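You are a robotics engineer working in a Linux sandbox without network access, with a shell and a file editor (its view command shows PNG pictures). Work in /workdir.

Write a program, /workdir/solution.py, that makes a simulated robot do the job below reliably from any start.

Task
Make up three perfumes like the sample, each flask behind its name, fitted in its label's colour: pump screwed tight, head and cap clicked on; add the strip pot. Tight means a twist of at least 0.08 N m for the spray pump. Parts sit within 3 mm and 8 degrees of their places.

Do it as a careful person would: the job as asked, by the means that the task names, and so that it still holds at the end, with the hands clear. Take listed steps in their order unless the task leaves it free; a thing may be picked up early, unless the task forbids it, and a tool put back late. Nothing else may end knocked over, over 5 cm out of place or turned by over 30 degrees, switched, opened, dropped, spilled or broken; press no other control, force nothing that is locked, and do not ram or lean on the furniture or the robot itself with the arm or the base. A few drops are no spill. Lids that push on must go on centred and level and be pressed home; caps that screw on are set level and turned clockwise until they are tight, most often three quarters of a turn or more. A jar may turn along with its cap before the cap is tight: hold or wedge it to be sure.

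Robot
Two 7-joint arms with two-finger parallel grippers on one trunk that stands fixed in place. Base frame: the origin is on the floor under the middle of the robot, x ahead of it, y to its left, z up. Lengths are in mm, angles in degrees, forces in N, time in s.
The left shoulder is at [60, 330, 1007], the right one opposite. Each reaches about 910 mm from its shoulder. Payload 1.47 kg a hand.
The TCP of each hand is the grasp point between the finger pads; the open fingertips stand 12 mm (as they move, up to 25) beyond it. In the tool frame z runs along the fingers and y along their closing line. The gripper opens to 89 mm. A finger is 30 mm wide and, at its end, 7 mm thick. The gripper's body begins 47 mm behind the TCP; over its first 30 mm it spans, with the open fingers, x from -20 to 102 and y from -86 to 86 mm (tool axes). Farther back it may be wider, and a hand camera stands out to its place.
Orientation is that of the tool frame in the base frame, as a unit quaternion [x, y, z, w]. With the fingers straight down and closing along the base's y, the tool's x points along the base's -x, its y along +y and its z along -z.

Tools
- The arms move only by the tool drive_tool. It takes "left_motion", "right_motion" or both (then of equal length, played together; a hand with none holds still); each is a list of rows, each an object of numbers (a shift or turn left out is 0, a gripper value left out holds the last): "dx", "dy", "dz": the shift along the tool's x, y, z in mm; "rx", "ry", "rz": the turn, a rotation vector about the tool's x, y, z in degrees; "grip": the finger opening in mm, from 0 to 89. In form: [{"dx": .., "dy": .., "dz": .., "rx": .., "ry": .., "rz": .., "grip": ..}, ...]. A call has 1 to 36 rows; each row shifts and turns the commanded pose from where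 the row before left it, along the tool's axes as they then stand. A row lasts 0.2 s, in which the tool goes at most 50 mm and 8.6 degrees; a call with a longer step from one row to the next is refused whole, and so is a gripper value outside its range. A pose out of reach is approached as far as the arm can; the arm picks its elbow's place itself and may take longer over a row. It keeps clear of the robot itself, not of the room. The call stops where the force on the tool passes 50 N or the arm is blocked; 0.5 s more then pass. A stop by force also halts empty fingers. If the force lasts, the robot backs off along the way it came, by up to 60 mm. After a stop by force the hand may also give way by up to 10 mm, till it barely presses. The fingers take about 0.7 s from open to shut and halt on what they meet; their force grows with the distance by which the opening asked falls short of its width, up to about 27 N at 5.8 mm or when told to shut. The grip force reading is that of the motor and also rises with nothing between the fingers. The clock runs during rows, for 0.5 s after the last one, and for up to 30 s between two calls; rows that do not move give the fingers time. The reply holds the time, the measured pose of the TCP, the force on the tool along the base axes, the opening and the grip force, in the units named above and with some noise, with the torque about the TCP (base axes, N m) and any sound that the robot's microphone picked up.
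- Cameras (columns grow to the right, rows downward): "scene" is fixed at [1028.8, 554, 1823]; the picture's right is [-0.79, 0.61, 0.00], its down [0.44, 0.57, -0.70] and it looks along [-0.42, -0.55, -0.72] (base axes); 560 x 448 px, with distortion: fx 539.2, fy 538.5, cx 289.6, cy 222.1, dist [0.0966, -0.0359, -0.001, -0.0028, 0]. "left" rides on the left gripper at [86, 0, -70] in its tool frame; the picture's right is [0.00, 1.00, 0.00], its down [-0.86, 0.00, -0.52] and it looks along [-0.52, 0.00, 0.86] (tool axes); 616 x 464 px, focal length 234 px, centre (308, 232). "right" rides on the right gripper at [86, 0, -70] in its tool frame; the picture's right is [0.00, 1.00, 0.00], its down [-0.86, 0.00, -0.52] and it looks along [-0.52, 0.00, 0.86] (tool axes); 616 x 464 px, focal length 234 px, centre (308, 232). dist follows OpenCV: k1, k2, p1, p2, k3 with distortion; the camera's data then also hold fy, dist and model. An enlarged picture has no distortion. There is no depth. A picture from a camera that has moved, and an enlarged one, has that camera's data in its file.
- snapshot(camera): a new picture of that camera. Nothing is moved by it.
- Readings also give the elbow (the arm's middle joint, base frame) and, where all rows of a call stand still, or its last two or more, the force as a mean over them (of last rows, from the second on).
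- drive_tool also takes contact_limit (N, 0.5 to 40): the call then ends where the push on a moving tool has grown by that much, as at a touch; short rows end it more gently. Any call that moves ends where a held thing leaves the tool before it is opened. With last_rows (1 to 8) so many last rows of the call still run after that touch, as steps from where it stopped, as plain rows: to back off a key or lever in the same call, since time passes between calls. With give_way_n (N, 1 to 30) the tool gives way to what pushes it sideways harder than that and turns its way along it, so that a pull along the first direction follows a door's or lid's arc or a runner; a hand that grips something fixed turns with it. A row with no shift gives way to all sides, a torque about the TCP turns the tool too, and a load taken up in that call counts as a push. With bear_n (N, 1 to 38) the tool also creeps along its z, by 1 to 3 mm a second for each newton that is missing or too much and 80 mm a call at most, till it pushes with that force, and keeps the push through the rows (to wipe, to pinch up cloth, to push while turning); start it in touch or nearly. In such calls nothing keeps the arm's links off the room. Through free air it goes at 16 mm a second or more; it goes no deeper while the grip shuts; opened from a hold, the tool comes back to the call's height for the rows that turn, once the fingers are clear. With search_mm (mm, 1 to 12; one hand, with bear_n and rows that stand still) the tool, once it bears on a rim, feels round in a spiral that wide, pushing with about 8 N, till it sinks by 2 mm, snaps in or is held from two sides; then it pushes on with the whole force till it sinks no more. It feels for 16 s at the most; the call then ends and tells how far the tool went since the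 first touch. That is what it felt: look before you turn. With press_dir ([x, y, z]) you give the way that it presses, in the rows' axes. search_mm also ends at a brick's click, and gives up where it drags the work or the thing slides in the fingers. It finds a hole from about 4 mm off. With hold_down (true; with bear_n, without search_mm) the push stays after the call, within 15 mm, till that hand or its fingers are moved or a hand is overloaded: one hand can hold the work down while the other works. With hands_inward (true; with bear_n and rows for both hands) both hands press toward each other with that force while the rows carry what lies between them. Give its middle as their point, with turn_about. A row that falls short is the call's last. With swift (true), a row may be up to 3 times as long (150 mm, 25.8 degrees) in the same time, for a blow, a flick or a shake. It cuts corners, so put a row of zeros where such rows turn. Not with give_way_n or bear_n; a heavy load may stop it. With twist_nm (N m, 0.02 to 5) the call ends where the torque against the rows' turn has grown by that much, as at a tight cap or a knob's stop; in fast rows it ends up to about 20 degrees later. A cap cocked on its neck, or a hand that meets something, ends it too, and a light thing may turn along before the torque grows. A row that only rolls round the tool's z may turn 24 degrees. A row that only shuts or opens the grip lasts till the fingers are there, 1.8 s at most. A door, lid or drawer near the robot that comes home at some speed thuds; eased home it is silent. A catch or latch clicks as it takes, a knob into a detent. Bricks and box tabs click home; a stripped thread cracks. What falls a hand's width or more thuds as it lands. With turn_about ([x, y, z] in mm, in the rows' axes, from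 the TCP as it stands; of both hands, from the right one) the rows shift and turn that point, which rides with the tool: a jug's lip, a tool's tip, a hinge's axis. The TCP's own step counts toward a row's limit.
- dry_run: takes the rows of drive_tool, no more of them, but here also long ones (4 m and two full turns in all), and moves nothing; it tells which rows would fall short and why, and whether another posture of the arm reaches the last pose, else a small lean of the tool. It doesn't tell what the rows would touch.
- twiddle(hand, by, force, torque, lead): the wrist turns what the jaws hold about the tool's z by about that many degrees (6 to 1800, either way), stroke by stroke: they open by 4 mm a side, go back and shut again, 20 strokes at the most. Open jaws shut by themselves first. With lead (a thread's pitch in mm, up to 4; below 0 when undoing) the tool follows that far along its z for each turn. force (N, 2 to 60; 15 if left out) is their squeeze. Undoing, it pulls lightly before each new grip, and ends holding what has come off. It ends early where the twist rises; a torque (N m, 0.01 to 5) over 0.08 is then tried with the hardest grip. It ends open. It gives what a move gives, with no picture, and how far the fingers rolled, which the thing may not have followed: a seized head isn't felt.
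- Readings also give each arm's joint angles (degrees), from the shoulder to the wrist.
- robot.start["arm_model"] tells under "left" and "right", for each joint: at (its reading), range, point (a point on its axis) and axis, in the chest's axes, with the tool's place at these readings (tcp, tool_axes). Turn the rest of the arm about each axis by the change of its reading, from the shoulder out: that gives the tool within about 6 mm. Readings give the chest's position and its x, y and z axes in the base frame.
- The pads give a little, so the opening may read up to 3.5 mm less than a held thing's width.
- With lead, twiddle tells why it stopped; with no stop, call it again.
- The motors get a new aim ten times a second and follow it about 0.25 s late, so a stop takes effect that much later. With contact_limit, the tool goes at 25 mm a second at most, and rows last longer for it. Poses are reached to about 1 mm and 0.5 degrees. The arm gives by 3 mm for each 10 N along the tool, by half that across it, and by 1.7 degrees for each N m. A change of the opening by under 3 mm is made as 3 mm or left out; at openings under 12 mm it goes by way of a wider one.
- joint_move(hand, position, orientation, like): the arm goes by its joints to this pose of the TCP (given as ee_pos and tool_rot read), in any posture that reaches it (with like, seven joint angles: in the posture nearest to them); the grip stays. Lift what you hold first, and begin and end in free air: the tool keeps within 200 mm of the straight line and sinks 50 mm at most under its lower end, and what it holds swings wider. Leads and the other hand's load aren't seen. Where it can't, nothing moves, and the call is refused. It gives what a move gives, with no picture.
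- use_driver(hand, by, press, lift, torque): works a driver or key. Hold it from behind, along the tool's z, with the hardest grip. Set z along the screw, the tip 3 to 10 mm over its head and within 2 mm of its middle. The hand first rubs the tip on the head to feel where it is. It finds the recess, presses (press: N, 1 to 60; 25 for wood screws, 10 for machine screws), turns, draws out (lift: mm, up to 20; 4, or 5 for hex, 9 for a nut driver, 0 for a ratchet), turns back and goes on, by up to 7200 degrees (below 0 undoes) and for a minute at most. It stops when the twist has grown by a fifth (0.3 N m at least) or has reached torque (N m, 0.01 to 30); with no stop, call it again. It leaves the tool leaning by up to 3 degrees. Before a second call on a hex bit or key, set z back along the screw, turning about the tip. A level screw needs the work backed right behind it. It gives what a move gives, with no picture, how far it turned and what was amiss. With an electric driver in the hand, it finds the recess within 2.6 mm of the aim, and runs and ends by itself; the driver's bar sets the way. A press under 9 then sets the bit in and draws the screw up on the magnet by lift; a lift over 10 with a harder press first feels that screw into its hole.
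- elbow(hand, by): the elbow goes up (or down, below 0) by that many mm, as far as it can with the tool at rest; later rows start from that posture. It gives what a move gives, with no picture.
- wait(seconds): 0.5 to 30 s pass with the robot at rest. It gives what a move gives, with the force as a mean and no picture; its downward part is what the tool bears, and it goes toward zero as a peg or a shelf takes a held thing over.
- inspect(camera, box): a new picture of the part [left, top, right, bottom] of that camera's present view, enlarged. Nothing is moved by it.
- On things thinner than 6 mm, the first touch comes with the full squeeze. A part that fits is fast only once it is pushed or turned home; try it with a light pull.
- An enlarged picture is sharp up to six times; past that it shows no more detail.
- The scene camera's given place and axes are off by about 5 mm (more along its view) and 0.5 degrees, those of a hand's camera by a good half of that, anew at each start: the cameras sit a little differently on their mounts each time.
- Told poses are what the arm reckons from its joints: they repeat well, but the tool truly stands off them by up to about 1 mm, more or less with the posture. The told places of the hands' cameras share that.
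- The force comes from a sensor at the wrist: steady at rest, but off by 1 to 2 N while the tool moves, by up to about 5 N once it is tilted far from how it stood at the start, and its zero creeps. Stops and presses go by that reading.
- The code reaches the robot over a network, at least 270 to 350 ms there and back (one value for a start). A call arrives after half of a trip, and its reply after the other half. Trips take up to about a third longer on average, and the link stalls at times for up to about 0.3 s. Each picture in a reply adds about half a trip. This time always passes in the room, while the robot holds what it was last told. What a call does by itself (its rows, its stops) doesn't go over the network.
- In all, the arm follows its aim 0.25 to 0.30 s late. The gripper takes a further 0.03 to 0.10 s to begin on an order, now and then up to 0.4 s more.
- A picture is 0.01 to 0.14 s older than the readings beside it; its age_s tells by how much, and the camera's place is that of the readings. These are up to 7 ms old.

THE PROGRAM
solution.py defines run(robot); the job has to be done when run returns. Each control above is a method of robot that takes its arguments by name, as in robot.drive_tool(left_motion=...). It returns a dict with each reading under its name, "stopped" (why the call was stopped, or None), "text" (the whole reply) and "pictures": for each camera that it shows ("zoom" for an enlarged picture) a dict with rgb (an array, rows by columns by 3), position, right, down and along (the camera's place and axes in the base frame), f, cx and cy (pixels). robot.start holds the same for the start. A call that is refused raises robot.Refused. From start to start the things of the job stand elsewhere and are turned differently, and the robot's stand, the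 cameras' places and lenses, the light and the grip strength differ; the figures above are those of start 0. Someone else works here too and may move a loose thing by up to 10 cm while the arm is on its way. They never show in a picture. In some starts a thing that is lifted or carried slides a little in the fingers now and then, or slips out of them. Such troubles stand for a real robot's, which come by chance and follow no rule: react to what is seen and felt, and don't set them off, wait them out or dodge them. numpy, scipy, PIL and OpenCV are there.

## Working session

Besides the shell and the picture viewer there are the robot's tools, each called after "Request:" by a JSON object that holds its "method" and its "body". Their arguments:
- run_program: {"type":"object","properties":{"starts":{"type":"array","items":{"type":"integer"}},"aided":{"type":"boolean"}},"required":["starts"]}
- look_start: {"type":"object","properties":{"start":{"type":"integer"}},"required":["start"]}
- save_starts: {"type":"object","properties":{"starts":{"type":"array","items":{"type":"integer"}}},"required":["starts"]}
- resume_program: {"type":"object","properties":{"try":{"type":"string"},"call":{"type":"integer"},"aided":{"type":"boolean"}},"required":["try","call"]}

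Start 0 reads:
time_s: 0.0
left_ee_pos: [363.9, 144.1, 1095.3]
left_tool_rot: [0.0, 1.0, 0.0, 0.0]
left_contact_force: [0.0, 0.0, 0.0]
left_moment: [0.0, 0.0, 0.0]
left_opening: 88.8
left_grip_force: 0.2
left_joint angles: [61.2, -25.8, -22.8, 118.4, -9.7, 85.7, -138.7]
left_elbow: [37.0, 413.1, 1292.0]
right_ee_pos: [338.4, -617.9, 1105.8]
right_tool_rot: [0.0, 1.0, 0.001, 0.0]
right_contact_force: [0.0, 0.0, 0.0]
right_moment: [0.0, 0.0, 0.0]
right_opening: 88.8
right_grip_force: 0.1
right_joint angles: [-54.9, -14.8, 7.6, 109.4, 1.9, 85.3, 132.2]
right_elbow: [52.1, -305.8, 1304.2]
chest position: [0.1, -0.1, 1007.1]
chest axes: [[1.0, 0.0, 0.0], [0.0, 1.0, 0.0], [0.0, 0.0, 1.0]]
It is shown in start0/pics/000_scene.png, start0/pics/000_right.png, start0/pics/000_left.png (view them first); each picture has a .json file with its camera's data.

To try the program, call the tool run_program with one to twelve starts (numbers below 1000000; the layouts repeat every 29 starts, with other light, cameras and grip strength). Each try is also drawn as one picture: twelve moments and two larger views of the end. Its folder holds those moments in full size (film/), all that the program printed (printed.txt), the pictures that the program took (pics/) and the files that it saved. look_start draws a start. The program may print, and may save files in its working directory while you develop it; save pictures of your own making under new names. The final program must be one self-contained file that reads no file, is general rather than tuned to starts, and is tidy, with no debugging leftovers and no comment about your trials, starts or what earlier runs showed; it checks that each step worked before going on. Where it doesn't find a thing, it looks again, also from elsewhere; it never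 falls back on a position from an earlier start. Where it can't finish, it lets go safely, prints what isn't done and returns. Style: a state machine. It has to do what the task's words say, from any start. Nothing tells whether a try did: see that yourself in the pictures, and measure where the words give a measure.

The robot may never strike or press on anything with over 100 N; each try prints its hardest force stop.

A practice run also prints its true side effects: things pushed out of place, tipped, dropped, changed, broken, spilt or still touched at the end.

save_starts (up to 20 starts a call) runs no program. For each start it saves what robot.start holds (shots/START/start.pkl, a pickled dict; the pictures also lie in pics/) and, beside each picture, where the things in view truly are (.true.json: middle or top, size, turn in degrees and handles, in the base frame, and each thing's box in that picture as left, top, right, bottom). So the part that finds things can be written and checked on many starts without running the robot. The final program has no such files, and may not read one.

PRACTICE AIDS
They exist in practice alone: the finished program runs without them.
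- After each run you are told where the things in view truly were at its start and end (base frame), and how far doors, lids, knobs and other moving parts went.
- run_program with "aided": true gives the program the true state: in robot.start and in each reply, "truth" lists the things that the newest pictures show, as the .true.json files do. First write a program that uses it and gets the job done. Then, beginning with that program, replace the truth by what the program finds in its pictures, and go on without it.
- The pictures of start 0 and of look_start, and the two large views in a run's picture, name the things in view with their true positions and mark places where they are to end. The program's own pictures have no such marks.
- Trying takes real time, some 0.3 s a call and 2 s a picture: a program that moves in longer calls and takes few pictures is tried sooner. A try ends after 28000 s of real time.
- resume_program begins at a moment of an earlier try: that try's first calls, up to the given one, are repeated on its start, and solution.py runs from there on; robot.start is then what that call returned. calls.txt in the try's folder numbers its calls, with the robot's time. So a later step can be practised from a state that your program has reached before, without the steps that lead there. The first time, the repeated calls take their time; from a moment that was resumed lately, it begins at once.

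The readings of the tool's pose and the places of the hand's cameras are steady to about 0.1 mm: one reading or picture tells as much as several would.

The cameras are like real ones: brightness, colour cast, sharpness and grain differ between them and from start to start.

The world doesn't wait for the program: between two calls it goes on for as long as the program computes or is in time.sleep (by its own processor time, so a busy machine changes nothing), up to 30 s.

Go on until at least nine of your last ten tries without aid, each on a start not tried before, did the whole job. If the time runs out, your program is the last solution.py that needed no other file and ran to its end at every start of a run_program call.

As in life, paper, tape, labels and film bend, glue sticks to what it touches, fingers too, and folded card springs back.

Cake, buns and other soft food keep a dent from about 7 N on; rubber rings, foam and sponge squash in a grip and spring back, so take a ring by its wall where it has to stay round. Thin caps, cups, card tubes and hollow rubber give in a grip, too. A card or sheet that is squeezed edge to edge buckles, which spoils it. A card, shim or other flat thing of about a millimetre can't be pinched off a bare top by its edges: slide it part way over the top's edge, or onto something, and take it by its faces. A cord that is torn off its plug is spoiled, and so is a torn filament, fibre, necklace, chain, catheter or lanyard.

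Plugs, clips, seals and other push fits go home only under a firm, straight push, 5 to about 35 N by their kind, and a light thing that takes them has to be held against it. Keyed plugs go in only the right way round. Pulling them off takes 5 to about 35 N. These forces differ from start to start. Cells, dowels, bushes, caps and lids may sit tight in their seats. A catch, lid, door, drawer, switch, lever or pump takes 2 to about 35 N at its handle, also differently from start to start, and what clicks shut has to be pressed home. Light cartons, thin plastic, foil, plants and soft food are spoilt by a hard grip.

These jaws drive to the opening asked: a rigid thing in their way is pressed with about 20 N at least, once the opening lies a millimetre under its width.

```bash
cd /workdir; ls -laR . | head -50; cat start0/pics/*.json; nproc; python3 -c "import numpy, scipy, cv2, PIL; print(numpy.__version__, scipy.__version__, cv2.__version__, PIL.__version__)"; python3 --version
```

```text
.:
total 16
drwxr-xr-x  4 agent agent 4096 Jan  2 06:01 .
drwxr-xr-x 22 root  root  4096 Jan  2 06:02 ..
drwxr-xr-x  2 agent agent 4096 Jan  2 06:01 pics
drwxr-xr-x  3 agent agent 4096 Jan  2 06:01 start0

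./pics:
total 8
drwxr-xr-x 2 agent agent 4096 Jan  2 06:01 .
drwxr-xr-x 4 agent agent 4096 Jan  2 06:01 ..

./start0:
total 12
drwxr-xr-x 3 agent agent 4096 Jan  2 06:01 .
drwxr-xr-x 4 agent agent 4096 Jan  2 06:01 ..
drwxr-xr-x 2 agent agent 4096 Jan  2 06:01 pics

./start0/pics:
total 1180
drwxr-xr-x 2 agent agent   4096 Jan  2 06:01 .
drwxr-xr-x 3 agent agent   4096 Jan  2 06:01 ..
-rw-r--r-- 1 agent agent    194 Jan  1  1970 000_left.json
-rw-r--r-- 1 agent agent 353877 Jan  1  1970 000_left.png
-rw-r--r-- 1 agent agent    189 Jan  1  1970 000_right.json
-rw-r--r-- 1 agent agent 442479 Jan  1  1970 000_right.png
-rw-r--r-- 1 agent agent    272 Jan  1  1970 000_scene.json
-rw-r--r-- 1 agent agent 381821 Jan  1  1970 000_scene.png
{"position": [277.7, 143.5, 1164.9], "right": [-0.0002, 1.0, -0.0004], "down": [0.8561, 0.0004, 0.5168], "along": [0.5168, -0.0003, -0.8561], "f": 233.8, "cx": 308.0, "cy": 232.0, "age_s": 0.08}{"position": [252.6, -618.3, 1176.4], "right": [0.0, 1.0, 0.0002], "down": [0.8559, -0.0001, 0.517], "along": [0.517, 0.0001, -0.8559], "f": 233.8, "cx": 308.0, "cy": 232.0, "age_s": 0.087}{"position": [1028.8, 554.0, 1823.0], "right": [-0.7938, 0.6082, 0.0], "down": [0.436, 0.5691, -0.6971], "along": [-0.424, -0.5534, -0.717], "f": 539.2, "cx": 289.6, "cy": 222.1, "fy": 538.5, "dist": [0.0966, -0.0359, -0.001, -0.0028, 0], "model": "radial", "age_s": 0.11}2
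2.3.5 1.16.1 4.12.0 12.3.0
Python 3.13.15
```

View /workdir/start0/pics/000_scene.png

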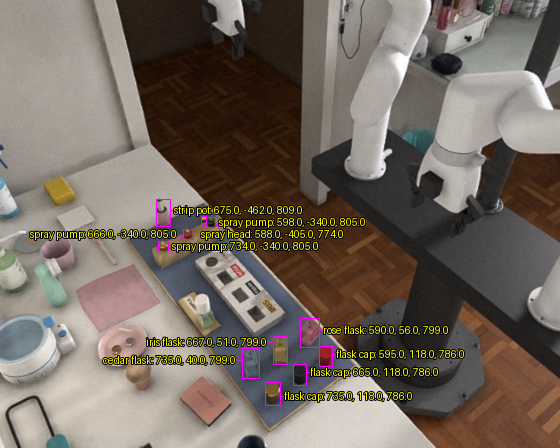

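View /workdir/start0/pics/000_right.png

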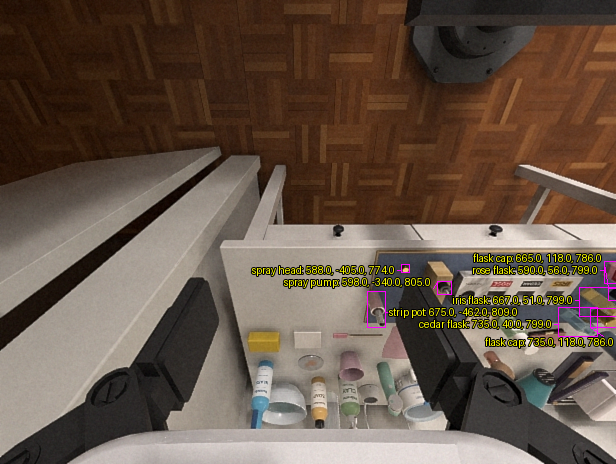

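View /workdir/start0/pics/000_left.png

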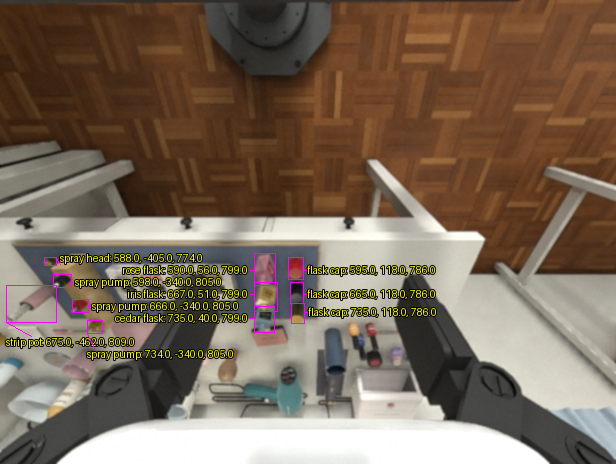

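Request:
{"method": "save_starts", "body": {"starts": [0,1,2,3,4,5,6,7,8,9,10,11,12,13,14,15,16,17,18,19]}}

```text
shots/0: start.pkl, pics/000_scene.true.json, pics/000_right.true.json, pics/000_left.true.json
shots/1: start.pkl, pics/000_scene.true.json, pics/000_right.true.json, pics/000_left.true.json
shots/2: start.pkl, pics/000_scene.true.json, pics/000_right.true.json, pics/000_left.true.json
shots/3: start.pkl, pics/000_scene.true.json, pics/000_right.true.json, pics/000_left.true.json
shots/4: start.pkl, pics/000_scene.true.json, pics/000_right.true.json, pics/000_left.true.json
shots/5: start.pkl, pics/000_scene.true.json, pics/000_right.true.json, pics/000_left.true.json
shots/6: start.pkl, pics/000_scene.true.json, pics/000_right.true.json, pics/000_left.true.json
shots/7: start.pkl, pics/000_scene.true.json, pics/000_right.true.json, pics/000_left.true.json
shots/8: start.pkl, pics/000_scene.true.json, pics/000_right.true.json, pics/000_left.true.json
shots/9: start.pkl, pics/000_scene.true.json, pics/000_right.true.json, pics/000_left.true.json
shots/10: start.pkl, pics/000_scene.true.json, pics/000_right.true.json, pics/000_left.true.json
shots/11: start.pkl, pics/000_scene.true.json, pics/000_right.true.json, pics/000_left.true.json
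shots/12: start.pkl, pics/000_scene.true.json, pics/000_right.true.json, pics/000_left.true.json
shots/13: start.pkl, pics/000_scene.true.json, pics/000_right.true.json, pics/000_left.true.json
shots/14: start.pkl, pics/000_scene.true.json, pics/000_right.true.json, pics/000_left.true.json
shots/15: start.pkl, pics/000_scene.true.json, pics/000_right.true.json, pics/000_left.true.json
shots/16: start.pkl, pics/000_scene.true.json, pics/000_right.true.json, pics/000_left.true.json
shots/17: start.pkl, pics/000_scene.true.json, pics/000_right.true.json, pics/000_left.true.json
shots/18: start.pkl, pics/000_scene.true.json, pics/000_right.true.json, pics/000_left.true.json
shots/19: start.pkl, pics/000_scene.true.json, pics/000_right.true.json, pics/000_left.true.json
```

Request:
{"method": "look_start", "body": {"start": 1}}

```text
time_s: 0.0
left_ee_pos: [382.7, 259.2, 1054.6]
left_tool_rot: [0.0, 1.0, 0.001, 0.001]
left_contact_force: [0.0, 0.0, 0.0]
left_moment: [0.0, 0.0, 0.0]
left_opening: 88.8
left_grip_force: 0.1
left_joint angles: [80.9, -49.5, -45.2, 127.4, -32.8, 91.8, -133.5]
left_elbow: [65.1, 531.9, 1225.0]
right_ee_pos: [395.4, -548.8, 1073.1]
right_tool_rot: [0.0, 1.0, 0.0, 0.0]
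right_contact_force: [0.0, 0.0, 0.0]
right_moment: [0.0, 0.0, 0.0]
right_opening: 88.8
right_grip_force: 0.0
right_joint angles: [-51.3, -15.9, 15.6, 115.3, 4.3, 80.1, 143.0]
right_elbow: [51.1, -297.1, 1303.0]
chest position: [0.1, -0.0, 1007.2]
chest axes: [[1.0, -0.0004, 0.0], [0.0004, 1.0, 0.0], [0.0, 0.0, 1.0]]
pictures: runs/002_start1/pics/000_scene.png, runs/002_start1/pics/000_right.png, runs/002_start1/pics/000_left.png
```

```bash
cd /workdir; ls shots/0 shots/0/pics; cat shots/0/pics/000_scene.true.json; echo; cat shots/0/pics/000_left.true.json; echo; python3 -c "
import pickle
s=pickle.load(open('shots/0/start.pkl','rb'))
for k,v in s.items():
    if k=='pictures':
        for c,p in v.items(): print(c,{a:(b if a!='rgb' else b.shape) for a,b in p.items()})
    else: print(k,repr(v))
"
```

```text
shots/0:
pics
start.pkl

shots/0/pics:
000_left.json
000_left.png
000_left.true.json
000_right.json
000_right.png
000_right.true.json
000_scene.json
000_scene.png
000_scene.true.json
{"time_s": 0.0, "things": [{"name": "iris flask", "centre": [667.0, 51.0, 799.0], "size": [38.0, 26.0, 63.0], "yaw": 59.0, "tilt": 0, "foot_top_z": [768.0, 831.0], "box": [273, 336, 287, 364]}, {"name": "cedar flask", "centre": [735.0, 40.0, 799.0], "size": [38.0, 26.0, 63.0], "yaw": -110.0, "tilt": 0, "foot_top_z": [768.0, 831.0], "box": [242, 348, 259, 378]}, {"name": "rose flask", "centre": [590.0, 56.0, 799.0], "size": [38.0, 26.0, 63.0], "yaw": 17.0, "tilt": 0, "foot_top_z": [768.0, 831.0], "box": [300, 318, 319, 347]}, {"name": "strip pot", "centre": [675.0, -462.0, 809.0], "size": [30.0, 30.0, 83.0], "yaw": -55.0, "tilt": 0, "foot_top_z": [768.0, 851.0], "box": [156, 199, 170, 226]}, {"name": "spray pump", "centre": [734.0, -340.0, 805.0], "size": [22.0, 22.0, 67.0], "yaw": -90.0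, "tilt": 0, "foot_top_z": [772.0, 839.0], "box": [158, 241, 168, 251]}, {"name": "spray head", "centre": [588.0, -405.0, 774.0], "size": [14.0, 14.0, 12.0], "yaw": -90.0, "tilt": 0, "foot_top_z": [768.0, 780.0], "box": [201, 216, 206, 223]}, {"name": "flask cap", "centre": [735.0, 118.0, 786.0], "size": [29.0, 29.0, 36.0], "yaw": -90.0, "tilt": 0, "foot_top_z": [768.0, 804.0], "box": [265, 382, 280, 405]}, {"name": "spray pump", "centre": [598.0, -340.0, 805.0], "size": [22.0, 22.0, 67.0], "yaw": -90.0, "tilt": 0, "foot_top_z": [772.0, 839.0], "box": [206, 217, 215, 227]}, {"name": "flask cap", "centre": [665.0, 118.0, 786.0], "size": [29.0, 29.0, 36.0], "yaw": -90.0, "tilt": 0, "foot_top_z": [768.0, 804.0], "box": [293, 364, 306, 385]}, {"name": "spray pump", "centre": [666.0, -340.0, 805.0], "size": [22.0, 22.0, 67.0], "yaw": -90.0, "tilt": 0, "foot_top_z": [772.0, 839.0], "box": [183, 229, 193, 239]}, {"name": "flask cap", "centre": [595.0, 118.0, 786.0], "size": [29.0, 29.0, 36.0], "yaw": -90.0, "tilt": 0, "foot_top_z": [768.0, 804.0], "box": [319, 346, 332, 366]}]}
{"time_s": 0.0, "things": [{"name": "iris flask", "centre": [667.0, 51.0, 799.0], "size": [38.0, 26.0, 63.0], "yaw": 59.0, "tilt": 0, "foot_top_z": [768.0, 831.0], "box": [254, 282, 277, 311]}, {"name": "cedar flask", "centre": [735.0, 40.0, 799.0], "size": [38.0, 26.0, 63.0], "yaw": -110.0, "tilt": 0, "foot_top_z": [768.0, 831.0], "box": [254, 306, 274, 332]}, {"name": "rose flask", "centre": [590.0, 56.0, 799.0], "size": [38.0, 26.0, 63.0], "yaw": 17.0, "tilt": 0, "foot_top_z": [768.0, 831.0], "box": [254, 253, 275, 285]}, {"name": "strip pot", "centre": [675.0, -462.0, 809.0], "size": [30.0, 30.0, 83.0], "yaw": -55.0, "tilt": 0, "foot_top_z": [768.0, 851.0], "box": [6, 285, 56, 322]}, {"name": "spray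 pump", "centre": [734.0, -340.0, 805.0], "size": [22.0, 22.0, 67.0], "yaw": -90.0, "tilt": 0, "foot_top_z": [772.0, 839.0], "box": [87, 320, 102, 333]}, {"name": "spray head", "centre": [588.0, -405.0, 774.0], "size": [14.0, 14.0, 12.0], "yaw": -90.0, "tilt": 0, "foot_top_z": [768.0, 780.0], "box": [44, 257, 56, 265]}, {"name": "flask cap", "centre": [735.0, 118.0, 786.0], "size": [29.0, 29.0, 36.0], "yaw": -90.0, "tilt": 0, "foot_top_z": [768.0, 804.0], "box": [291, 303, 304, 323]}, {"name": "spray pump", "centre": [598.0, -340.0, 805.0], "size": [22.0, 22.0, 67.0], "yaw": -90.0, "tilt": 0, "foot_top_z": [772.0, 839.0], "box": [53, 274, 71, 287]}, {"name": "flask cap", "centre": [665.0, 118.0, 786.0], "size": [29.0, 29.0, 36.0], "yaw": -90.0, "tilt": 0, "foot_top_z": [768.0, 804.0], "box": [290, 282, 303, 303]}, {"name": "spray pump", "centre": [666.0, -340.0, 805.0], "size": [22.0, 22.0, 67.0], "yaw": -90.0, "tilt": 0, "foot_top_z": [772.0, 839.0], "box": [72, 299, 88, 312]}, {"name": "flask cap", "centre": [595.0, 118.0, 786.0], "size": [29.0, 29.0, 36.0], "yaw": -90.0, "tilt": 0, "foot_top_z": [768.0, 804.0], "box": [288, 257, 303, 279]}]}
stopped None
text 'time_s: 0.0\nleft_ee_pos: [363.9, 144.1, 1095.3]\nleft_tool_rot: [0.0, 1.0, 0.0, 0.0]\nleft_contact_force: [0.0, 0.0, 0.0]\nleft_moment: [0.0, 0.0, 0.0]\nleft_opening: 88.8\nleft_grip_force: 0.2\nleft_joint angles: [61.2, -25.8, -22.8, 118.4, -9.7, 85.7, -138.7]\nleft_elbow: [37.0, 413.1, 1292.0]\nright_ee_pos: [338.4, -617.9, 1105.8]\nright_tool_rot: [0.0, 1.0, 0.001, 0.0]\nright_contact_force: [0.0, 0.0, 0.0]\nright_moment: [0.0, 0.0, 0.0]\nright_opening: 88.8\nright_grip_force: 0.1\nright_joint angles: [-54.9, -14.8, 7.6, 109.4, 1.9, 85.3, 132.2]\nright_elbow: [52.1, -305.8, 1304.2]\nchest position: [0.1, -0.1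, 1007.1]\nchest axes: [[1.0, 0.0, 0.0], [0.0, 1.0, 0.0], [0.0, 0.0, 1.0]]'
time_s 0.0
left_ee_pos [363.9, 144.1, 1095.3]
left_tool_rot [0.0, 1.0, 0.0, 0.0]
left_contact_force [0.0, 0.0, 0.0]
left_moment [0.0, 0.0, 0.0]
left_opening 88.8
left_grip_force 0.2
left_joint angles [61.2, -25.8, -22.8, 118.4, -9.7, 85.7, -138.7]
left_elbow [37.0, 413.1, 1292.0]
right_ee_pos [338.4, -617.9, 1105.8]
right_tool_rot [0.0, 1.0, 0.001, 0.0]
right_contact_force [0.0, 0.0, 0.0]
right_moment [0.0, 0.0, 0.0]
right_opening 88.8
right_grip_force 0.1
right_joint angles [-54.9, -14.8, 7.6, 109.4, 1.9, 85.3, 132.2]
right_elbow [52.1, -305.8, 1304.2]
chest position [0.1, -0.1, 1007.1]
chest axes [[1.0, 0.0, 0.0], [0.0, 1.0, 0.0], [0.0, 0.0, 1.0]]
scene {'position': array([1028.8,  554. , 1823. ]), 'right': array([-0.7938,  0.6082,  0.    ]), 'down': array([ 0.436 ,  0.5691, -0.6971]), 'along': array([-0.424 , -0.5534, -0.717 ]), 'f': 539.2, 'cx': 289.6, 'cy': 222.1, 'fy': 538.5, 'dist': array([ 0.0966, -0.0359, -0.001 , -0.0028,  0.    ]), 'model': 'radial', 'age_s': 0.11, 'rgb': (448, 560, 3)}
right {'position': array([ 252.6, -618.3, 1176.4]), 'right': array([0.e+00, 1.e+00, 2.e-04]), 'down': array([ 8.559e-01, -1.000e-04,  5.170e-01]), 'along': array([ 5.170e-01,  1.000e-04, -8.559e-01]), 'f': 233.8, 'cx': 308.0, 'cy': 232.0, 'age_s': 0.087, 'rgb': (464, 616, 3)}
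left {'position': array([ 277.7,  143.5, 1164.9]), 'right': array([-2.e-04,  1.e+00, -4.e-04]), 'down': array([8.561e-01, 4.000e-04, 5.168e-01]), 'along': array([ 5.168e-01, -3.000e-04, -8.561e-01]), 'f': 233.8, 'cx': 308.0, 'cy': 232.0, 'age_s': 0.08, 'rgb': (464, 616, 3)}
arm_model {'left': {'at': [61.21, -25.81, -22.76, 118.41, -9.72, 85.73, -138.72], 'range': [[-175.0, 175.0], [-116.0, 118.0], [-175.0, 175.0], [-3.0, 181.0], [-175.0, 175.0], [-95.0, 178.0], [-175.0, 175.0]], 'point': [[60.0, 330.0, 0.0], [60.0, 330.0, 0.0], [-1.4, 441.8, 263.8], [37.4, 413.4, 284.9], [307.0, 194.2, 335.3], [307.0, 194.2, 335.3], [364.1, 144.1, 238.2]], 'axis': [[0.0, 0.0, -1.0], [0.8764, 0.4816, 0.0], [0.2097, -0.3816, -0.9003], [0.6405, 0.7493, -0.1684], [-0.7496, 0.6576, 0.0751], [0.6595, 0.7517, 0.0], [0.0006, -0.0004, 1.0]], 'slides': [False, False, False, False, False, False, False], 'tcp': [364.0, 144.2, 88.4], 'tool_axes': [[-1.0, -0.0003, 0.0006], [-0.0003, 1.0, 0.0004], [-0.0006, 0.0004, -1.0]]}, 'right': {'at': [-54.92, -14.76, 7.56, 109.35, 1.94, 85.34, 132.23], 'range': [[-175.0, 175.0], [-116.0, 118.0], [-175.0, 175.0], [-3.0, 181.0], [-175.0, 175.0], [-95.0, 178.0], [-175.0, 175.0]], 'point': [[60.0, -330.0, 0.0], [60.0, -330.0, 0.0], [17.1, -268.9, 283.3], [51.7, -306.1, 296.6], [287.3, -561.8, 345.6], [287.3, -561.8, 345.6], [338.3, -618.0, 248.6]], 'axis': [[0.0, 0.0, 1.0], [0.8183, 0.5747, 0.0], [-0.1464, 0.2085, 0.967], [0.7382, 0.6738, -0.0335], [0.6698, -0.7379, -0.0822], [0.7405, 0.6721, 0.0003], [-0.0004, 0.0009, -1.0]], 'slides': [False, False, False, False, False, False, False], 'tcp': [338.3, -617.9, 98.8], 'tool_axes': [[-1.0, -0.0001, 0.0004], [-0.0001, 1.0, 0.0009], [-0.0004, 0.0009, -1.0]]}}
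```

View /workdir/runs/002_start1/pics/000_scene.png

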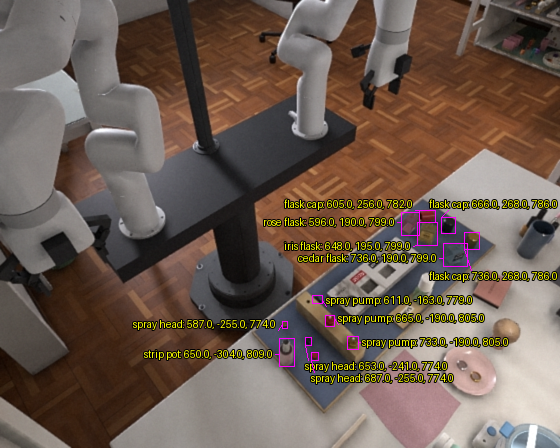

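```bash
cd /workdir; cat > tr.py <<'E'
import json,sys,glob
for s in map(int,sys.argv[1:]):
    seen={}
    for c in ['scene','left','right']:
        for t in json.load(open(f'shots/{s}/pics/000_{c}.true.json'))['things']:
            seen[(t['name'],tuple(t['centre']))]=t
    print('== start',s, json.load(open(f'shots/{s}/pics/000_scene.json'))['position'])
    for k in sorted(seen):
        t=seen[k]; print('  ',t['name'],t['centre'],t['size'],t['yaw'],t['tilt'],t['foot_top_z'],{a:b for a,b in t.items() if a not in('name','centre','size','yaw','tilt','foot_top_z','box')} or '')
E
python3 tr.py 0 1 2 3 4 5 6 7 8 9
```

```text
== start 0 [1028.8, 554.0, 1823.0]
   cedar flask [735.0, 40.0, 799.0] [38.0, 26.0, 63.0] -110.0 0 [768.0, 831.0] 
   flask cap [595.0, 118.0, 786.0] [29.0, 29.0, 36.0] -90.0 0 [768.0, 804.0] 
   flask cap [665.0, 118.0, 786.0] [29.0, 29.0, 36.0] -90.0 0 [768.0, 804.0] 
   flask cap [735.0, 118.0, 786.0] [29.0, 29.0, 36.0] -90.0 0 [768.0, 804.0] 
   iris flask [667.0, 51.0, 799.0] [38.0, 26.0, 63.0] 59.0 0 [768.0, 831.0] 
   rose flask [590.0, 56.0, 799.0] [38.0, 26.0, 63.0] 17.0 0 [768.0, 831.0] 
   spray head [588.0, -405.0, 774.0] [14.0, 14.0, 12.0] -90.0 0 [768.0, 780.0] 
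   spray pump [598.0, -340.0, 805.0] [22.0, 22.0, 67.0] -90.0 0 [772.0, 839.0] 
   spray pump [666.0, -340.0, 805.0] [22.0, 22.0, 67.0] -90.0 0 [772.0, 839.0] 
   spray pump [734.0, -340.0, 805.0] [22.0, 22.0, 67.0] -90.0 0 [772.0, 839.0] 
   strip pot [675.0, -462.0, 809.0] [30.0, 30.0, 83.0] -55.0 0 [768.0, 851.0] 
== start 1 [956.0, -561.0, 1672.6]
   cedar flask [736.0, 190.0, 799.0] [38.0, 26.0, 63.0] -110.0 0 [768.0, 831.0] 
   flask cap [605.0, 256.0, 782.0] [29.0, 29.0, 36.0] 95.0 90 [768.0, 797.0] 
   flask cap [666.0, 268.0, 786.0] [29.0, 29.0, 36.0] -90.0 0 [768.0, 804.0] 
   flask cap [736.0, 268.0, 786.0] [29.0, 29.0, 36.0] -90.0 0 [768.0, 804.0] 
   iris flask [648.0, 195.0, 799.0] [38.0, 26.0, 63.0] 26.0 0 [768.0, 831.0] 
   rose flask [596.0, 190.0, 799.0] [38.0, 26.0, 63.0] -82.0 0 [768.0, 831.0] 
   spray head [587.0, -255.0, 774.0] [14.0, 14.0, 12.0] -90.0 0 [768.0, 780.0] 
   spray head [653.0, -241.0, 774.0] [14.0, 14.0, 12.0] 77.0 0 [768.0, 780.0] 
   spray head [687.0, -255.0, 774.0] [14.0, 14.0, 12.0] -90.0 0 [768.0, 780.0] 
   spray pump [611.0, -163.0, 779.0] [22.0, 22.0, 67.0] 46.0 90 [768.0, 790.0] 
   spray pump [665.0, -190.0, 805.0] [22.0, 22.0, 67.0] -90.0 0 [772.0, 839.0] 
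   spray pump [733.0, -190.0, 805.0] [22.0, 22.0, 67.0] -90.0 0 [772.0, 839.0] 
   strip pot [650.0, -304.0, 809.0] [30.0, 30.0, 83.0] -115.0 0 [768.0, 851.0] 
== start 2 [1070.9, 99.3, 1685.3]
   cedar flask [799.0, 93.0, 799.0] [38.0, 26.0, 63.0] -9.0 0 [768.0, 831.0] 
   flask cap [641.0, 151.0, 782.0] [29.0, 29.0, 36.0] 174.0 90 [768.0, 797.0] 
   flask cap [734.0, 171.0, 782.0] [29.0, 29.0, 36.0] -144.0 90 [768.0, 797.0] 
   flask cap [785.0, 168.0, 786.0] [29.0, 29.0, 36.0] -90.0 0 [768.0, 804.0] 
   iris flask [715.0, 90.0, 799.0] [38.0, 26.0, 63.0] -75.0 0 [768.0, 831.0] 
   rose flask [645.0, 90.0, 799.0] [38.0, 26.0, 63.0] -82.0 0 [768.0, 831.0] 
   spray head [638.0, -355.0, 774.0] [14.0, 14.0, 12.0] -90.0 0 [768.0, 780.0] 
   spray head [688.0, -355.0, 774.0] [14.0, 14.0, 12.0] -90.0 0 [768.0, 780.0] 
   spray head [738.0, -355.0, 774.0] [14.0, 14.0, 12.0] -90.0 0 [768.0, 780.0] 
   spray pump [648.0, -290.0, 805.0] [22.0, 22.0, 67.0] -90.0 0 [772.0, 839.0] 
   spray pump [716.0, -290.0, 805.0] [22.0, 22.0, 67.0] -90.0 0 [772.0, 839.0] 
   spray pump [784.0, -290.0, 805.0] [22.0, 22.0, 67.0] -90.0 0 [772.0, 839.0] 
   strip pot [633.0, -393.0, 809.0] [30.0, 30.0, 83.0] 82.0 0 [768.0, 851.0] 
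== start 3 [1026.7, -551.5, 1676.9]
   cedar flask [720.0, 209.0, 799.0] [38.0, 26.0, 63.0] 30.0 0 [768.0, 831.0] 
   craft board [665.0, 0.0, 787.0] [640.0, 235.0, 55.0] -90.0 0 [760.0, 815.0] 
   flask cap [582.0, 279.0, 782.0] [29.0, 29.0, 36.0] -157.0 90 [768.0, 797.0] 
   flask cap [662.0, 287.0, 782.0] [29.0, 29.0, 36.0] 9.0 90 [768.0, 797.0] 
   flask cap [736.0, 268.0, 786.0] [29.0, 29.0, 36.0] -90.0 0 [768.0, 804.0] 
   iris flask [666.0, 190.0, 799.0] [38.0, 26.0, 63.0] -75.0 0 [768.0, 831.0] 
   perfume stand [642.0, 0.0, 779.0] [260.0, 86.0, 22.0] -90.0 0 [768.0, 790.0] 
   rose flask [596.0, 190.0, 799.0] [38.0, 26.0, 63.0] -82.0 0 [768.0, 831.0] 
   sample spray [753.0, 32.0, 818.0] [38.0, 29.0, 89.0] -90.0 0 [774.0, 863.0] 
   spray head [580.0, -240.0, 774.0] [14.0, 14.0, 12.0] 156.0 0 [768.0, 780.0] 
   spray head [640.0, -240.0, 774.0] [14.0, 14.0, 12.0] -26.0 0 [768.0, 780.0] 
   spray head [687.0, -255.0, 774.0] [14.0, 14.0, 12.0] -90.0 0 [768.0, 780.0] 
   spray pump [597.0, -190.0, 805.0] [22.0, 22.0, 67.0] -90.0 0 [772.0, 839.0] 
   spray pump [665.0, -190.0, 805.0] [22.0, 22.0, 67.0] -90.0 0 [772.0, 839.0] 
   spray pump [733.0, -190.0, 805.0] [22.0, 22.0, 67.0] -90.0 0 [772.0, 839.0] 
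   strip pot [674.0, -367.0, 801.0] [30.0, 30.0, 83.0] 82.0 0 [760.0, 843.0] 
== start 4 [303.2, -822.6, 1193.3]
   cedar flask [670.0, 139.0, 799.0] [38.0, 26.0, 63.0] 11.0 0 [768.0, 831.0] 
   craft board [615.0, -50.0, 787.0] [640.0, 235.0, 55.0] -90.0 0 [760.0, 815.0] 
   flask cap [546.0, 218.0, 786.0] [29.0, 29.0, 36.0] -90.0 0 [768.0, 804.0] 
   flask cap [630.0, 223.0, 782.0] [29.0, 29.0, 36.0] 46.0 90 [768.0, 797.0] 
   flask cap [686.0, 218.0, 786.0] [29.0, 29.0, 36.0] -90.0 0 [768.0, 804.0] 
   iris flask [616.0, 140.0, 799.0] [38.0, 26.0, 63.0] -75.0 0 [768.0, 831.0] 
   perfume stand [592.0, -50.0, 779.0] [260.0, 86.0, 22.0] -90.0 0 [768.0, 790.0] 
   rose flask [563.0, 155.0, 799.0] [38.0, 26.0, 63.0] 173.0 0 [768.0, 831.0] 
   sample spray [702.0, -18.0, 818.0] [38.0, 29.0, 89.0] -90.0 0 [774.0, 863.0] 
   spray head [540.0, -317.0, 774.0] [14.0, 14.0, 12.0] -15.0 0 [768.0, 780.0] 
   spray head [587.0, -305.0, 774.0] [14.0, 14.0, 12.0] -90.0 0 [768.0, 780.0] 
   spray head [637.0, -305.0, 774.0] [14.0, 14.0, 12.0] -90.0 0 [768.0, 780.0] 
   spray pump [547.0, -240.0, 805.0] [22.0, 22.0, 67.0] -90.0 0 [772.0, 839.0] 
   spray pump [629.0, -271.0, 779.0] [22.0, 22.0, 67.0] 133.0 90 [768.0, 790.0] 
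   spray pump [683.0, -240.0, 805.0] [22.0, 22.0, 67.0] -90.0 0 [772.0, 839.0] 
   strip pot [708.0, -367.0, 809.0] [30.0, 30.0, 83.0] 46.0 0 [768.0, 851.0] 
== start 5 [780.3, -502.5, 1570.6]
   cedar flask [702.0, 171.0, 799.0] [38.0, 26.0, 63.0] 103.0 0 [768.0, 831.0] 
   craft board [615.0, 0.0, 787.0] [640.0, 235.0, 55.0] -90.0 0 [760.0, 815.0] 
   flask cap [546.0, 268.0, 786.0] [29.0, 29.0, 36.0] -90.0 0 [768.0, 804.0] 
   flask cap [616.0, 268.0, 786.0] [29.0, 29.0, 36.0] -90.0 0 [768.0, 804.0] 
   flask cap [686.0, 268.0, 786.0] [29.0, 29.0, 36.0] -90.0 0 [768.0, 804.0] 
   iris flask [597.0, 178.0, 799.0] [38.0, 26.0, 63.0] 142.0 0 [768.0, 831.0] 
   perfume stand [592.0, 0.0, 779.0] [260.0, 86.0, 22.0] -90.0 0 [768.0, 790.0] 
   rose flask [546.0, 190.0, 799.0] [38.0, 26.0, 63.0] -82.0 0 [768.0, 831.0] 
   sample spray [703.0, 32.0, 818.0] [38.0, 29.0, 89.0] -90.0 0 [774.0, 863.0] 
   spray head [571.0, -265.0, 774.0] [14.0, 14.0, 12.0] 73.0 0 [768.0, 780.0] 
   spray head [606.0, -268.0, 774.0] [14.0, 14.0, 12.0] -105.0 0 [768.0, 780.0] 
   spray head [637.0, -255.0, 774.0] [14.0, 14.0, 12.0] -90.0 0 [768.0, 780.0] 
   spray pump [547.0, -190.0, 805.0] [22.0, 22.0, 67.0] -90.0 0 [772.0, 839.0] 
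   spray pump [615.0, -190.0, 805.0] [22.0, 22.0, 67.0] -90.0 0 [772.0, 839.0] 
   spray pump [683.0, -190.0, 805.0] [22.0, 22.0, 67.0] -90.0 0 [772.0, 839.0] 
   strip pot [533.0, -298.0, 809.0] [30.0, 30.0, 83.0] 101.0 0 [768.0, 851.0] 
== start 6 [1030.3, -180.3, 1573.3]
   cedar flask [685.0, 140.0, 799.0] [38.0, 26.0, 63.0] -110.0 0 [768.0, 831.0] 
   craft board [615.0, -50.0, 787.0] [640.0, 235.0, 55.0] -90.0 0 [760.0, 815.0] 
   flask cap [545.0, 218.0, 786.0] [29.0, 29.0, 36.0] -90.0 0 [768.0, 804.0] 
   flask cap [615.0, 218.0, 786.0] [29.0, 29.0, 36.0] -90.0 0 [768.0, 804.0] 
   flask cap [685.0, 218.0, 786.0] [29.0, 29.0, 36.0] -90.0 0 [768.0, 804.0] 
   iris flask [615.0, 140.0, 799.0] [38.0, 26.0, 63.0] -75.0 0 [768.0, 831.0] 
   perfume stand [593.0, -50.0, 779.0] [260.0, 86.0, 22.0] -90.0 0 [768.0, 790.0] 
   rose flask [545.0, 140.0, 799.0] [38.0, 26.0, 63.0] -82.0 0 [768.0, 831.0] 
   sample spray [702.0, -18.0, 818.0] [38.0, 29.0, 89.0] -90.0 0 [774.0, 863.0] 
   spray head [538.0, -305.0, 774.0] [14.0, 14.0, 12.0] -90.0 0 [768.0, 780.0] 
   spray head [588.0, -305.0, 774.0] [14.0, 14.0, 12.0] -90.0 0 [768.0, 780.0] 
   spray head [638.0, -305.0, 774.0] [14.0, 14.0, 12.0] -90.0 0 [768.0, 780.0] 
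   spray pump [535.0, -266.0, 779.0] [22.0, 22.0, 67.0] 84.0 90 [768.0, 790.0] 
   spray pump [631.0, -265.0, 779.0] [22.0, 22.0, 67.0] 140.0 90 [768.0, 790.0] 
   spray pump [684.0, -240.0, 805.0] [22.0, 22.0, 67.0] -90.0 0 [772.0, 839.0] 
   strip pot [516.0, -346.0, 809.0] [30.0, 30.0, 83.0] 78.0 0 [768.0, 851.0] 
== start 7 [251.9, -661.8, 1655.8]
   cedar flask [736.0, 140.0, 799.0] [38.0, 26.0, 63.0] -110.0 0 [768.0, 831.0] 
   flask cap [596.0, 218.0, 786.0] [29.0, 29.0, 36.0] -90.0 0 [768.0, 804.0] 
   flask cap [657.0, 233.0, 782.0] [29.0, 29.0, 36.0] -97.0 90 [768.0, 797.0] 
   flask cap [736.0, 218.0, 786.0] [29.0, 29.0, 36.0] -90.0 0 [768.0, 804.0] 
   iris flask [666.0, 140.0, 799.0] [38.0, 26.0, 63.0] -75.0 0 [768.0, 831.0] 
   perfume stand [642.0, -50.0, 779.0] [260.0, 86.0, 22.0] -90.0 0 [768.0, 790.0] 
   rose flask [596.0, 140.0, 799.0] [38.0, 26.0, 63.0] -82.0 0 [768.0, 831.0] 
   spray head [601.0, -288.0, 774.0] [14.0, 14.0, 12.0] 63.0 0 [768.0, 780.0] 
   spray head [637.0, -305.0, 774.0] [14.0, 14.0, 12.0] -90.0 0 [768.0, 780.0] 
   spray head [687.0, -305.0, 774.0] [14.0, 14.0, 12.0] -90.0 0 [768.0, 780.0] 
   spray pump [597.0, -240.0, 805.0] [22.0, 22.0, 67.0] -90.0 0 [772.0, 839.0] 
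   spray pump [665.0, -240.0, 805.0] [22.0, 22.0, 67.0] -90.0 0 [772.0, 839.0] 
   spray pump [733.0, -240.0, 805.0] [22.0, 22.0, 67.0] -90.0 0 [772.0, 839.0] 
   strip pot [776.0, -410.0, 801.0] [30.0, 30.0, 83.0] 166.0 0 [760.0, 843.0] 
== start 8 [348.0, -657.2, 1674.9]
   cedar flask [745.0, 194.0, 799.0] [38.0, 26.0, 63.0] 107.0 0 [768.0, 831.0] 
   flask cap [603.0, 283.0, 783.0] [29.0, 29.0, 36.0] 97.0 90 [765.0, 800.0] 
   flask cap [665.0, 268.0, 786.0] [29.0, 29.0, 36.0] -90.0 0 [768.0, 804.0] 
   flask cap [735.0, 268.0, 786.0] [29.0, 29.0, 36.0] -90.0 0 [768.0, 804.0] 
   iris flask [665.0, 190.0, 799.0] [38.0, 26.0, 63.0] -75.0 0 [768.0, 831.0] 
   perfume stand [643.0, 0.0, 779.0] [260.0, 86.0, 22.0] -90.0 0 [768.0, 790.0] 
   rose flask [615.0, 206.0, 799.0] [38.0, 26.0, 63.0] 78.0 0 [768.0, 831.0] 
   spray head [588.0, -255.0, 774.0] [14.0, 14.0, 12.0] -90.0 0 [768.0, 780.0] 
   spray head [638.0, -255.0, 774.0] [14.0, 14.0, 12.0] -90.0 0 [768.0, 780.0] 
   spray head [685.0, -242.0, 774.0] [14.0, 14.0, 12.0] -116.0 0 [768.0, 780.0] 
   spray pump [598.0, -190.0, 805.0] [22.0, 22.0, 67.0] -90.0 0 [772.0, 839.0] 
   spray pump [666.0, -190.0, 805.0] [22.0, 22.0, 67.0] -90.0 0 [772.0, 839.0] 
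   spray pump [734.0, -190.0, 805.0] [22.0, 22.0, 67.0] -90.0 0 [772.0, 839.0] 
   strip pot [764.0, -363.0, 775.0] [30.0, 30.0, 83.0] 4.0 90 [757.0, 792.0] 
== start 9 [997.6, -616.4, 1427.3]
   cedar flask [686.0, 90.0, 799.0] [38.0, 26.0, 63.0] -110.0 0 [768.0, 831.0] 
   craft board [615.0, -100.0, 787.0] [640.0, 235.0, 55.0] -90.0 0 [760.0, 815.0] 
   flask cap [546.0, 168.0, 786.0] [29.0, 29.0, 36.0] -90.0 0 [768.0, 804.0] 
   flask cap [616.0, 168.0, 786.0] [29.0, 29.0, 36.0] -90.0 0 [768.0, 804.0] 
   flask cap [676.0, 183.0, 782.0] [29.0, 29.0, 36.0] -131.0 90 [768.0, 797.0] 
   iris flask [634.0, 90.0, 799.0] [38.0, 26.0, 63.0] 90.0 0 [768.0, 831.0] 
   perfume stand [592.0, -100.0, 779.0] [260.0, 86.0, 22.0] -90.0 0 [768.0, 790.0] 
   rose flask [539.0, 105.0, 799.0] [38.0, 26.0, 63.0] -110.0 0 [768.0, 831.0] 
   sample spray [702.0, -68.0, 818.0] [38.0, 29.0, 89.0] -90.0 0 [774.0, 863.0] 
   spray head [551.0, -364.0, 774.0] [14.0, 14.0, 12.0] -36.0 0 [768.0, 780.0] 
   spray head [587.0, -355.0, 774.0] [14.0, 14.0, 12.0] -90.0 0 [768.0, 780.0] 
   spray head [637.0, -355.0, 774.0] [14.0, 14.0, 12.0] -90.0 0 [768.0, 780.0] 
   spray pump [547.0, -290.0, 805.0] [22.0, 22.0, 67.0] -90.0 0 [772.0, 839.0] 
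   spray pump [615.0, -290.0, 805.0] [22.0, 22.0, 67.0] -90.0 0 [772.0, 839.0] 
   spray pump [683.0, -290.0, 805.0] [22.0, 22.0, 67.0] -90.0 0 [772.0, 839.0] 
   strip pot [547.0, -418.0, 809.0] [30.0, 30.0, 83.0] 27.0 0 [768.0, 851.0] 
```

```bash
cd /workdir; mkdir -p v; python3 -c "
import pickle,numpy as np,cv2
ims=[pickle.load(open(f'shots/{s}/start.pkl','rb'))['pictures']['scene']['rgb'] for s in range(12)]
print([i.shape for i in ims])
ims=[cv2.resize(i,(560,448)) for i in ims]
m=np.vstack([np.hstack(ims[r*3:r*3+3]) for r in range(4)])
cv2.imwrite('v/sheet.png',m[...,::-1])
"
```

```text
[(448, 560, 3), (448, 560, 3), (448, 560, 3), (448, 560, 3), (448, 560, 3), (448, 560, 3), (448, 560, 3), (448, 560, 3), (448, 560, 3), (448, 560, 3), (448, 560, 3), (448, 560, 3)]
```

View /workdir/v/sheet.png

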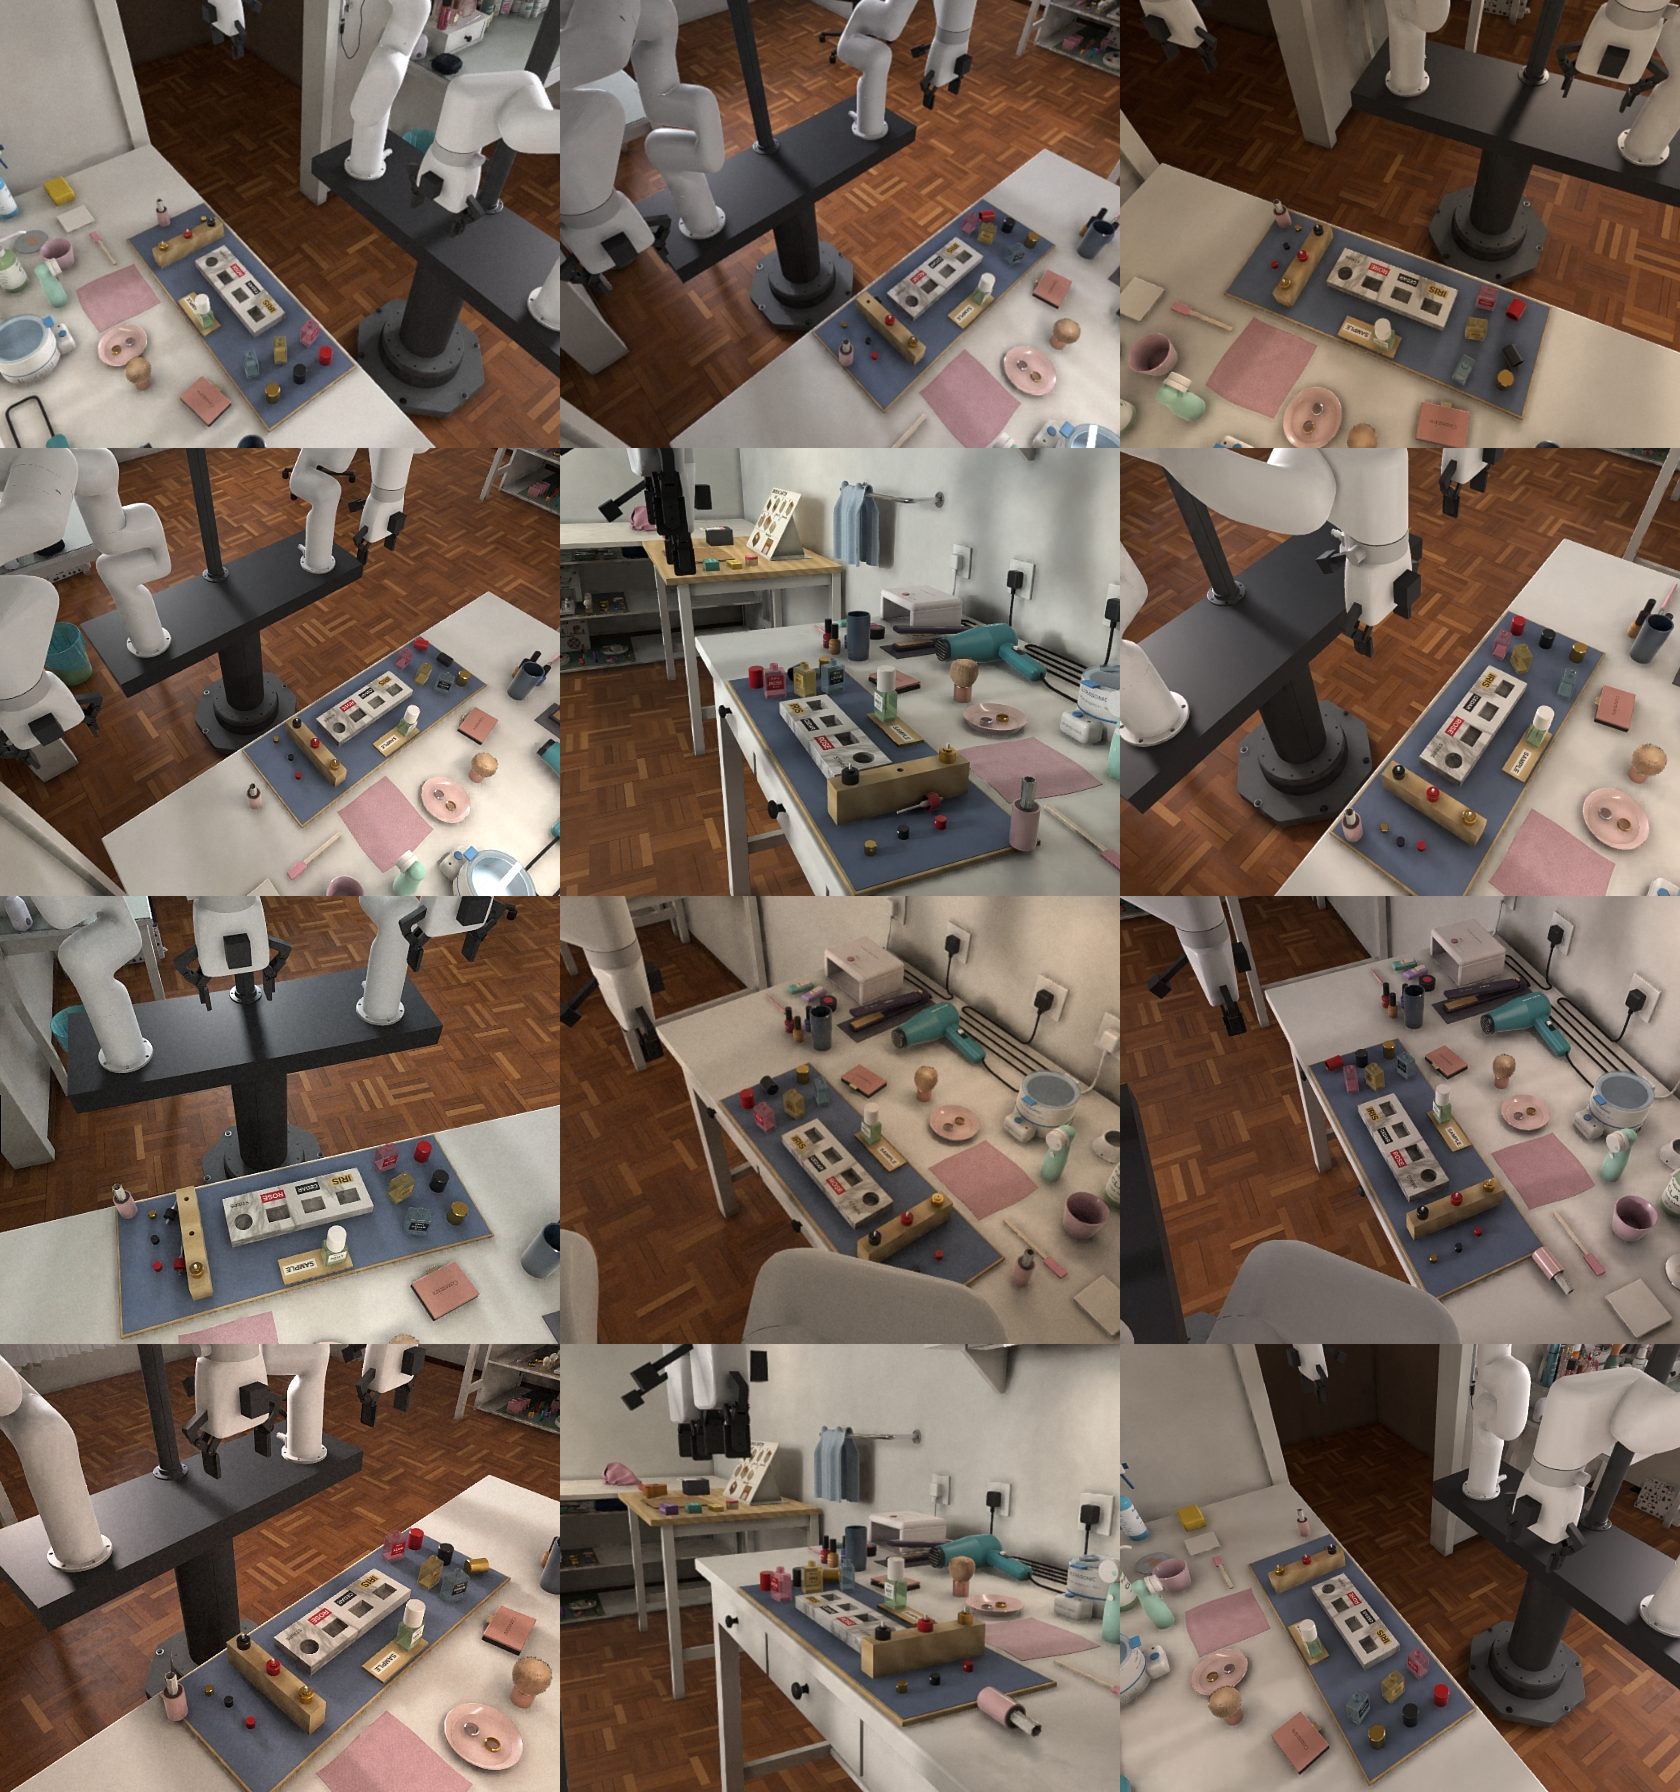

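Request:
{"method": "save_starts", "body": {"starts": [20,21,22,23,24,25,26,27,28,29,30,31]}}

```text
shots/20: start.pkl, pics/000_scene.true.json, pics/000_right.true.json, pics/000_left.true.json
shots/21: start.pkl, pics/000_scene.true.json, pics/000_right.true.json, pics/000_left.true.json
shots/22: start.pkl, pics/000_scene.true.json, pics/000_right.true.json, pics/000_left.true.json
shots/23: start.pkl, pics/000_scene.true.json, pics/000_right.true.json, pics/000_left.true.json
shots/24: start.pkl, pics/000_scene.true.json, pics/000_right.true.json, pics/000_left.true.json
shots/25: start.pkl, pics/000_scene.true.json, pics/000_right.true.json, pics/000_left.true.json
shots/26: start.pkl, pics/000_scene.true.json, pics/000_right.true.json, pics/000_left.true.json
shots/27: start.pkl, pics/000_scene.true.json, pics/000_right.true.json, pics/000_left.true.json
shots/28: start.pkl, pics/000_scene.true.json, pics/000_right.true.json, pics/000_left.true.json
shots/29: start.pkl, pics/000_scene.true.json, pics/000_right.true.json, pics/000_left.true.json
shots/30: start.pkl, pics/000_scene.true.json, pics/000_right.true.json, pics/000_left.true.json
shots/31: start.pkl, pics/000_scene.true.json, pics/000_right.true.json, pics/000_left.true.json
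```

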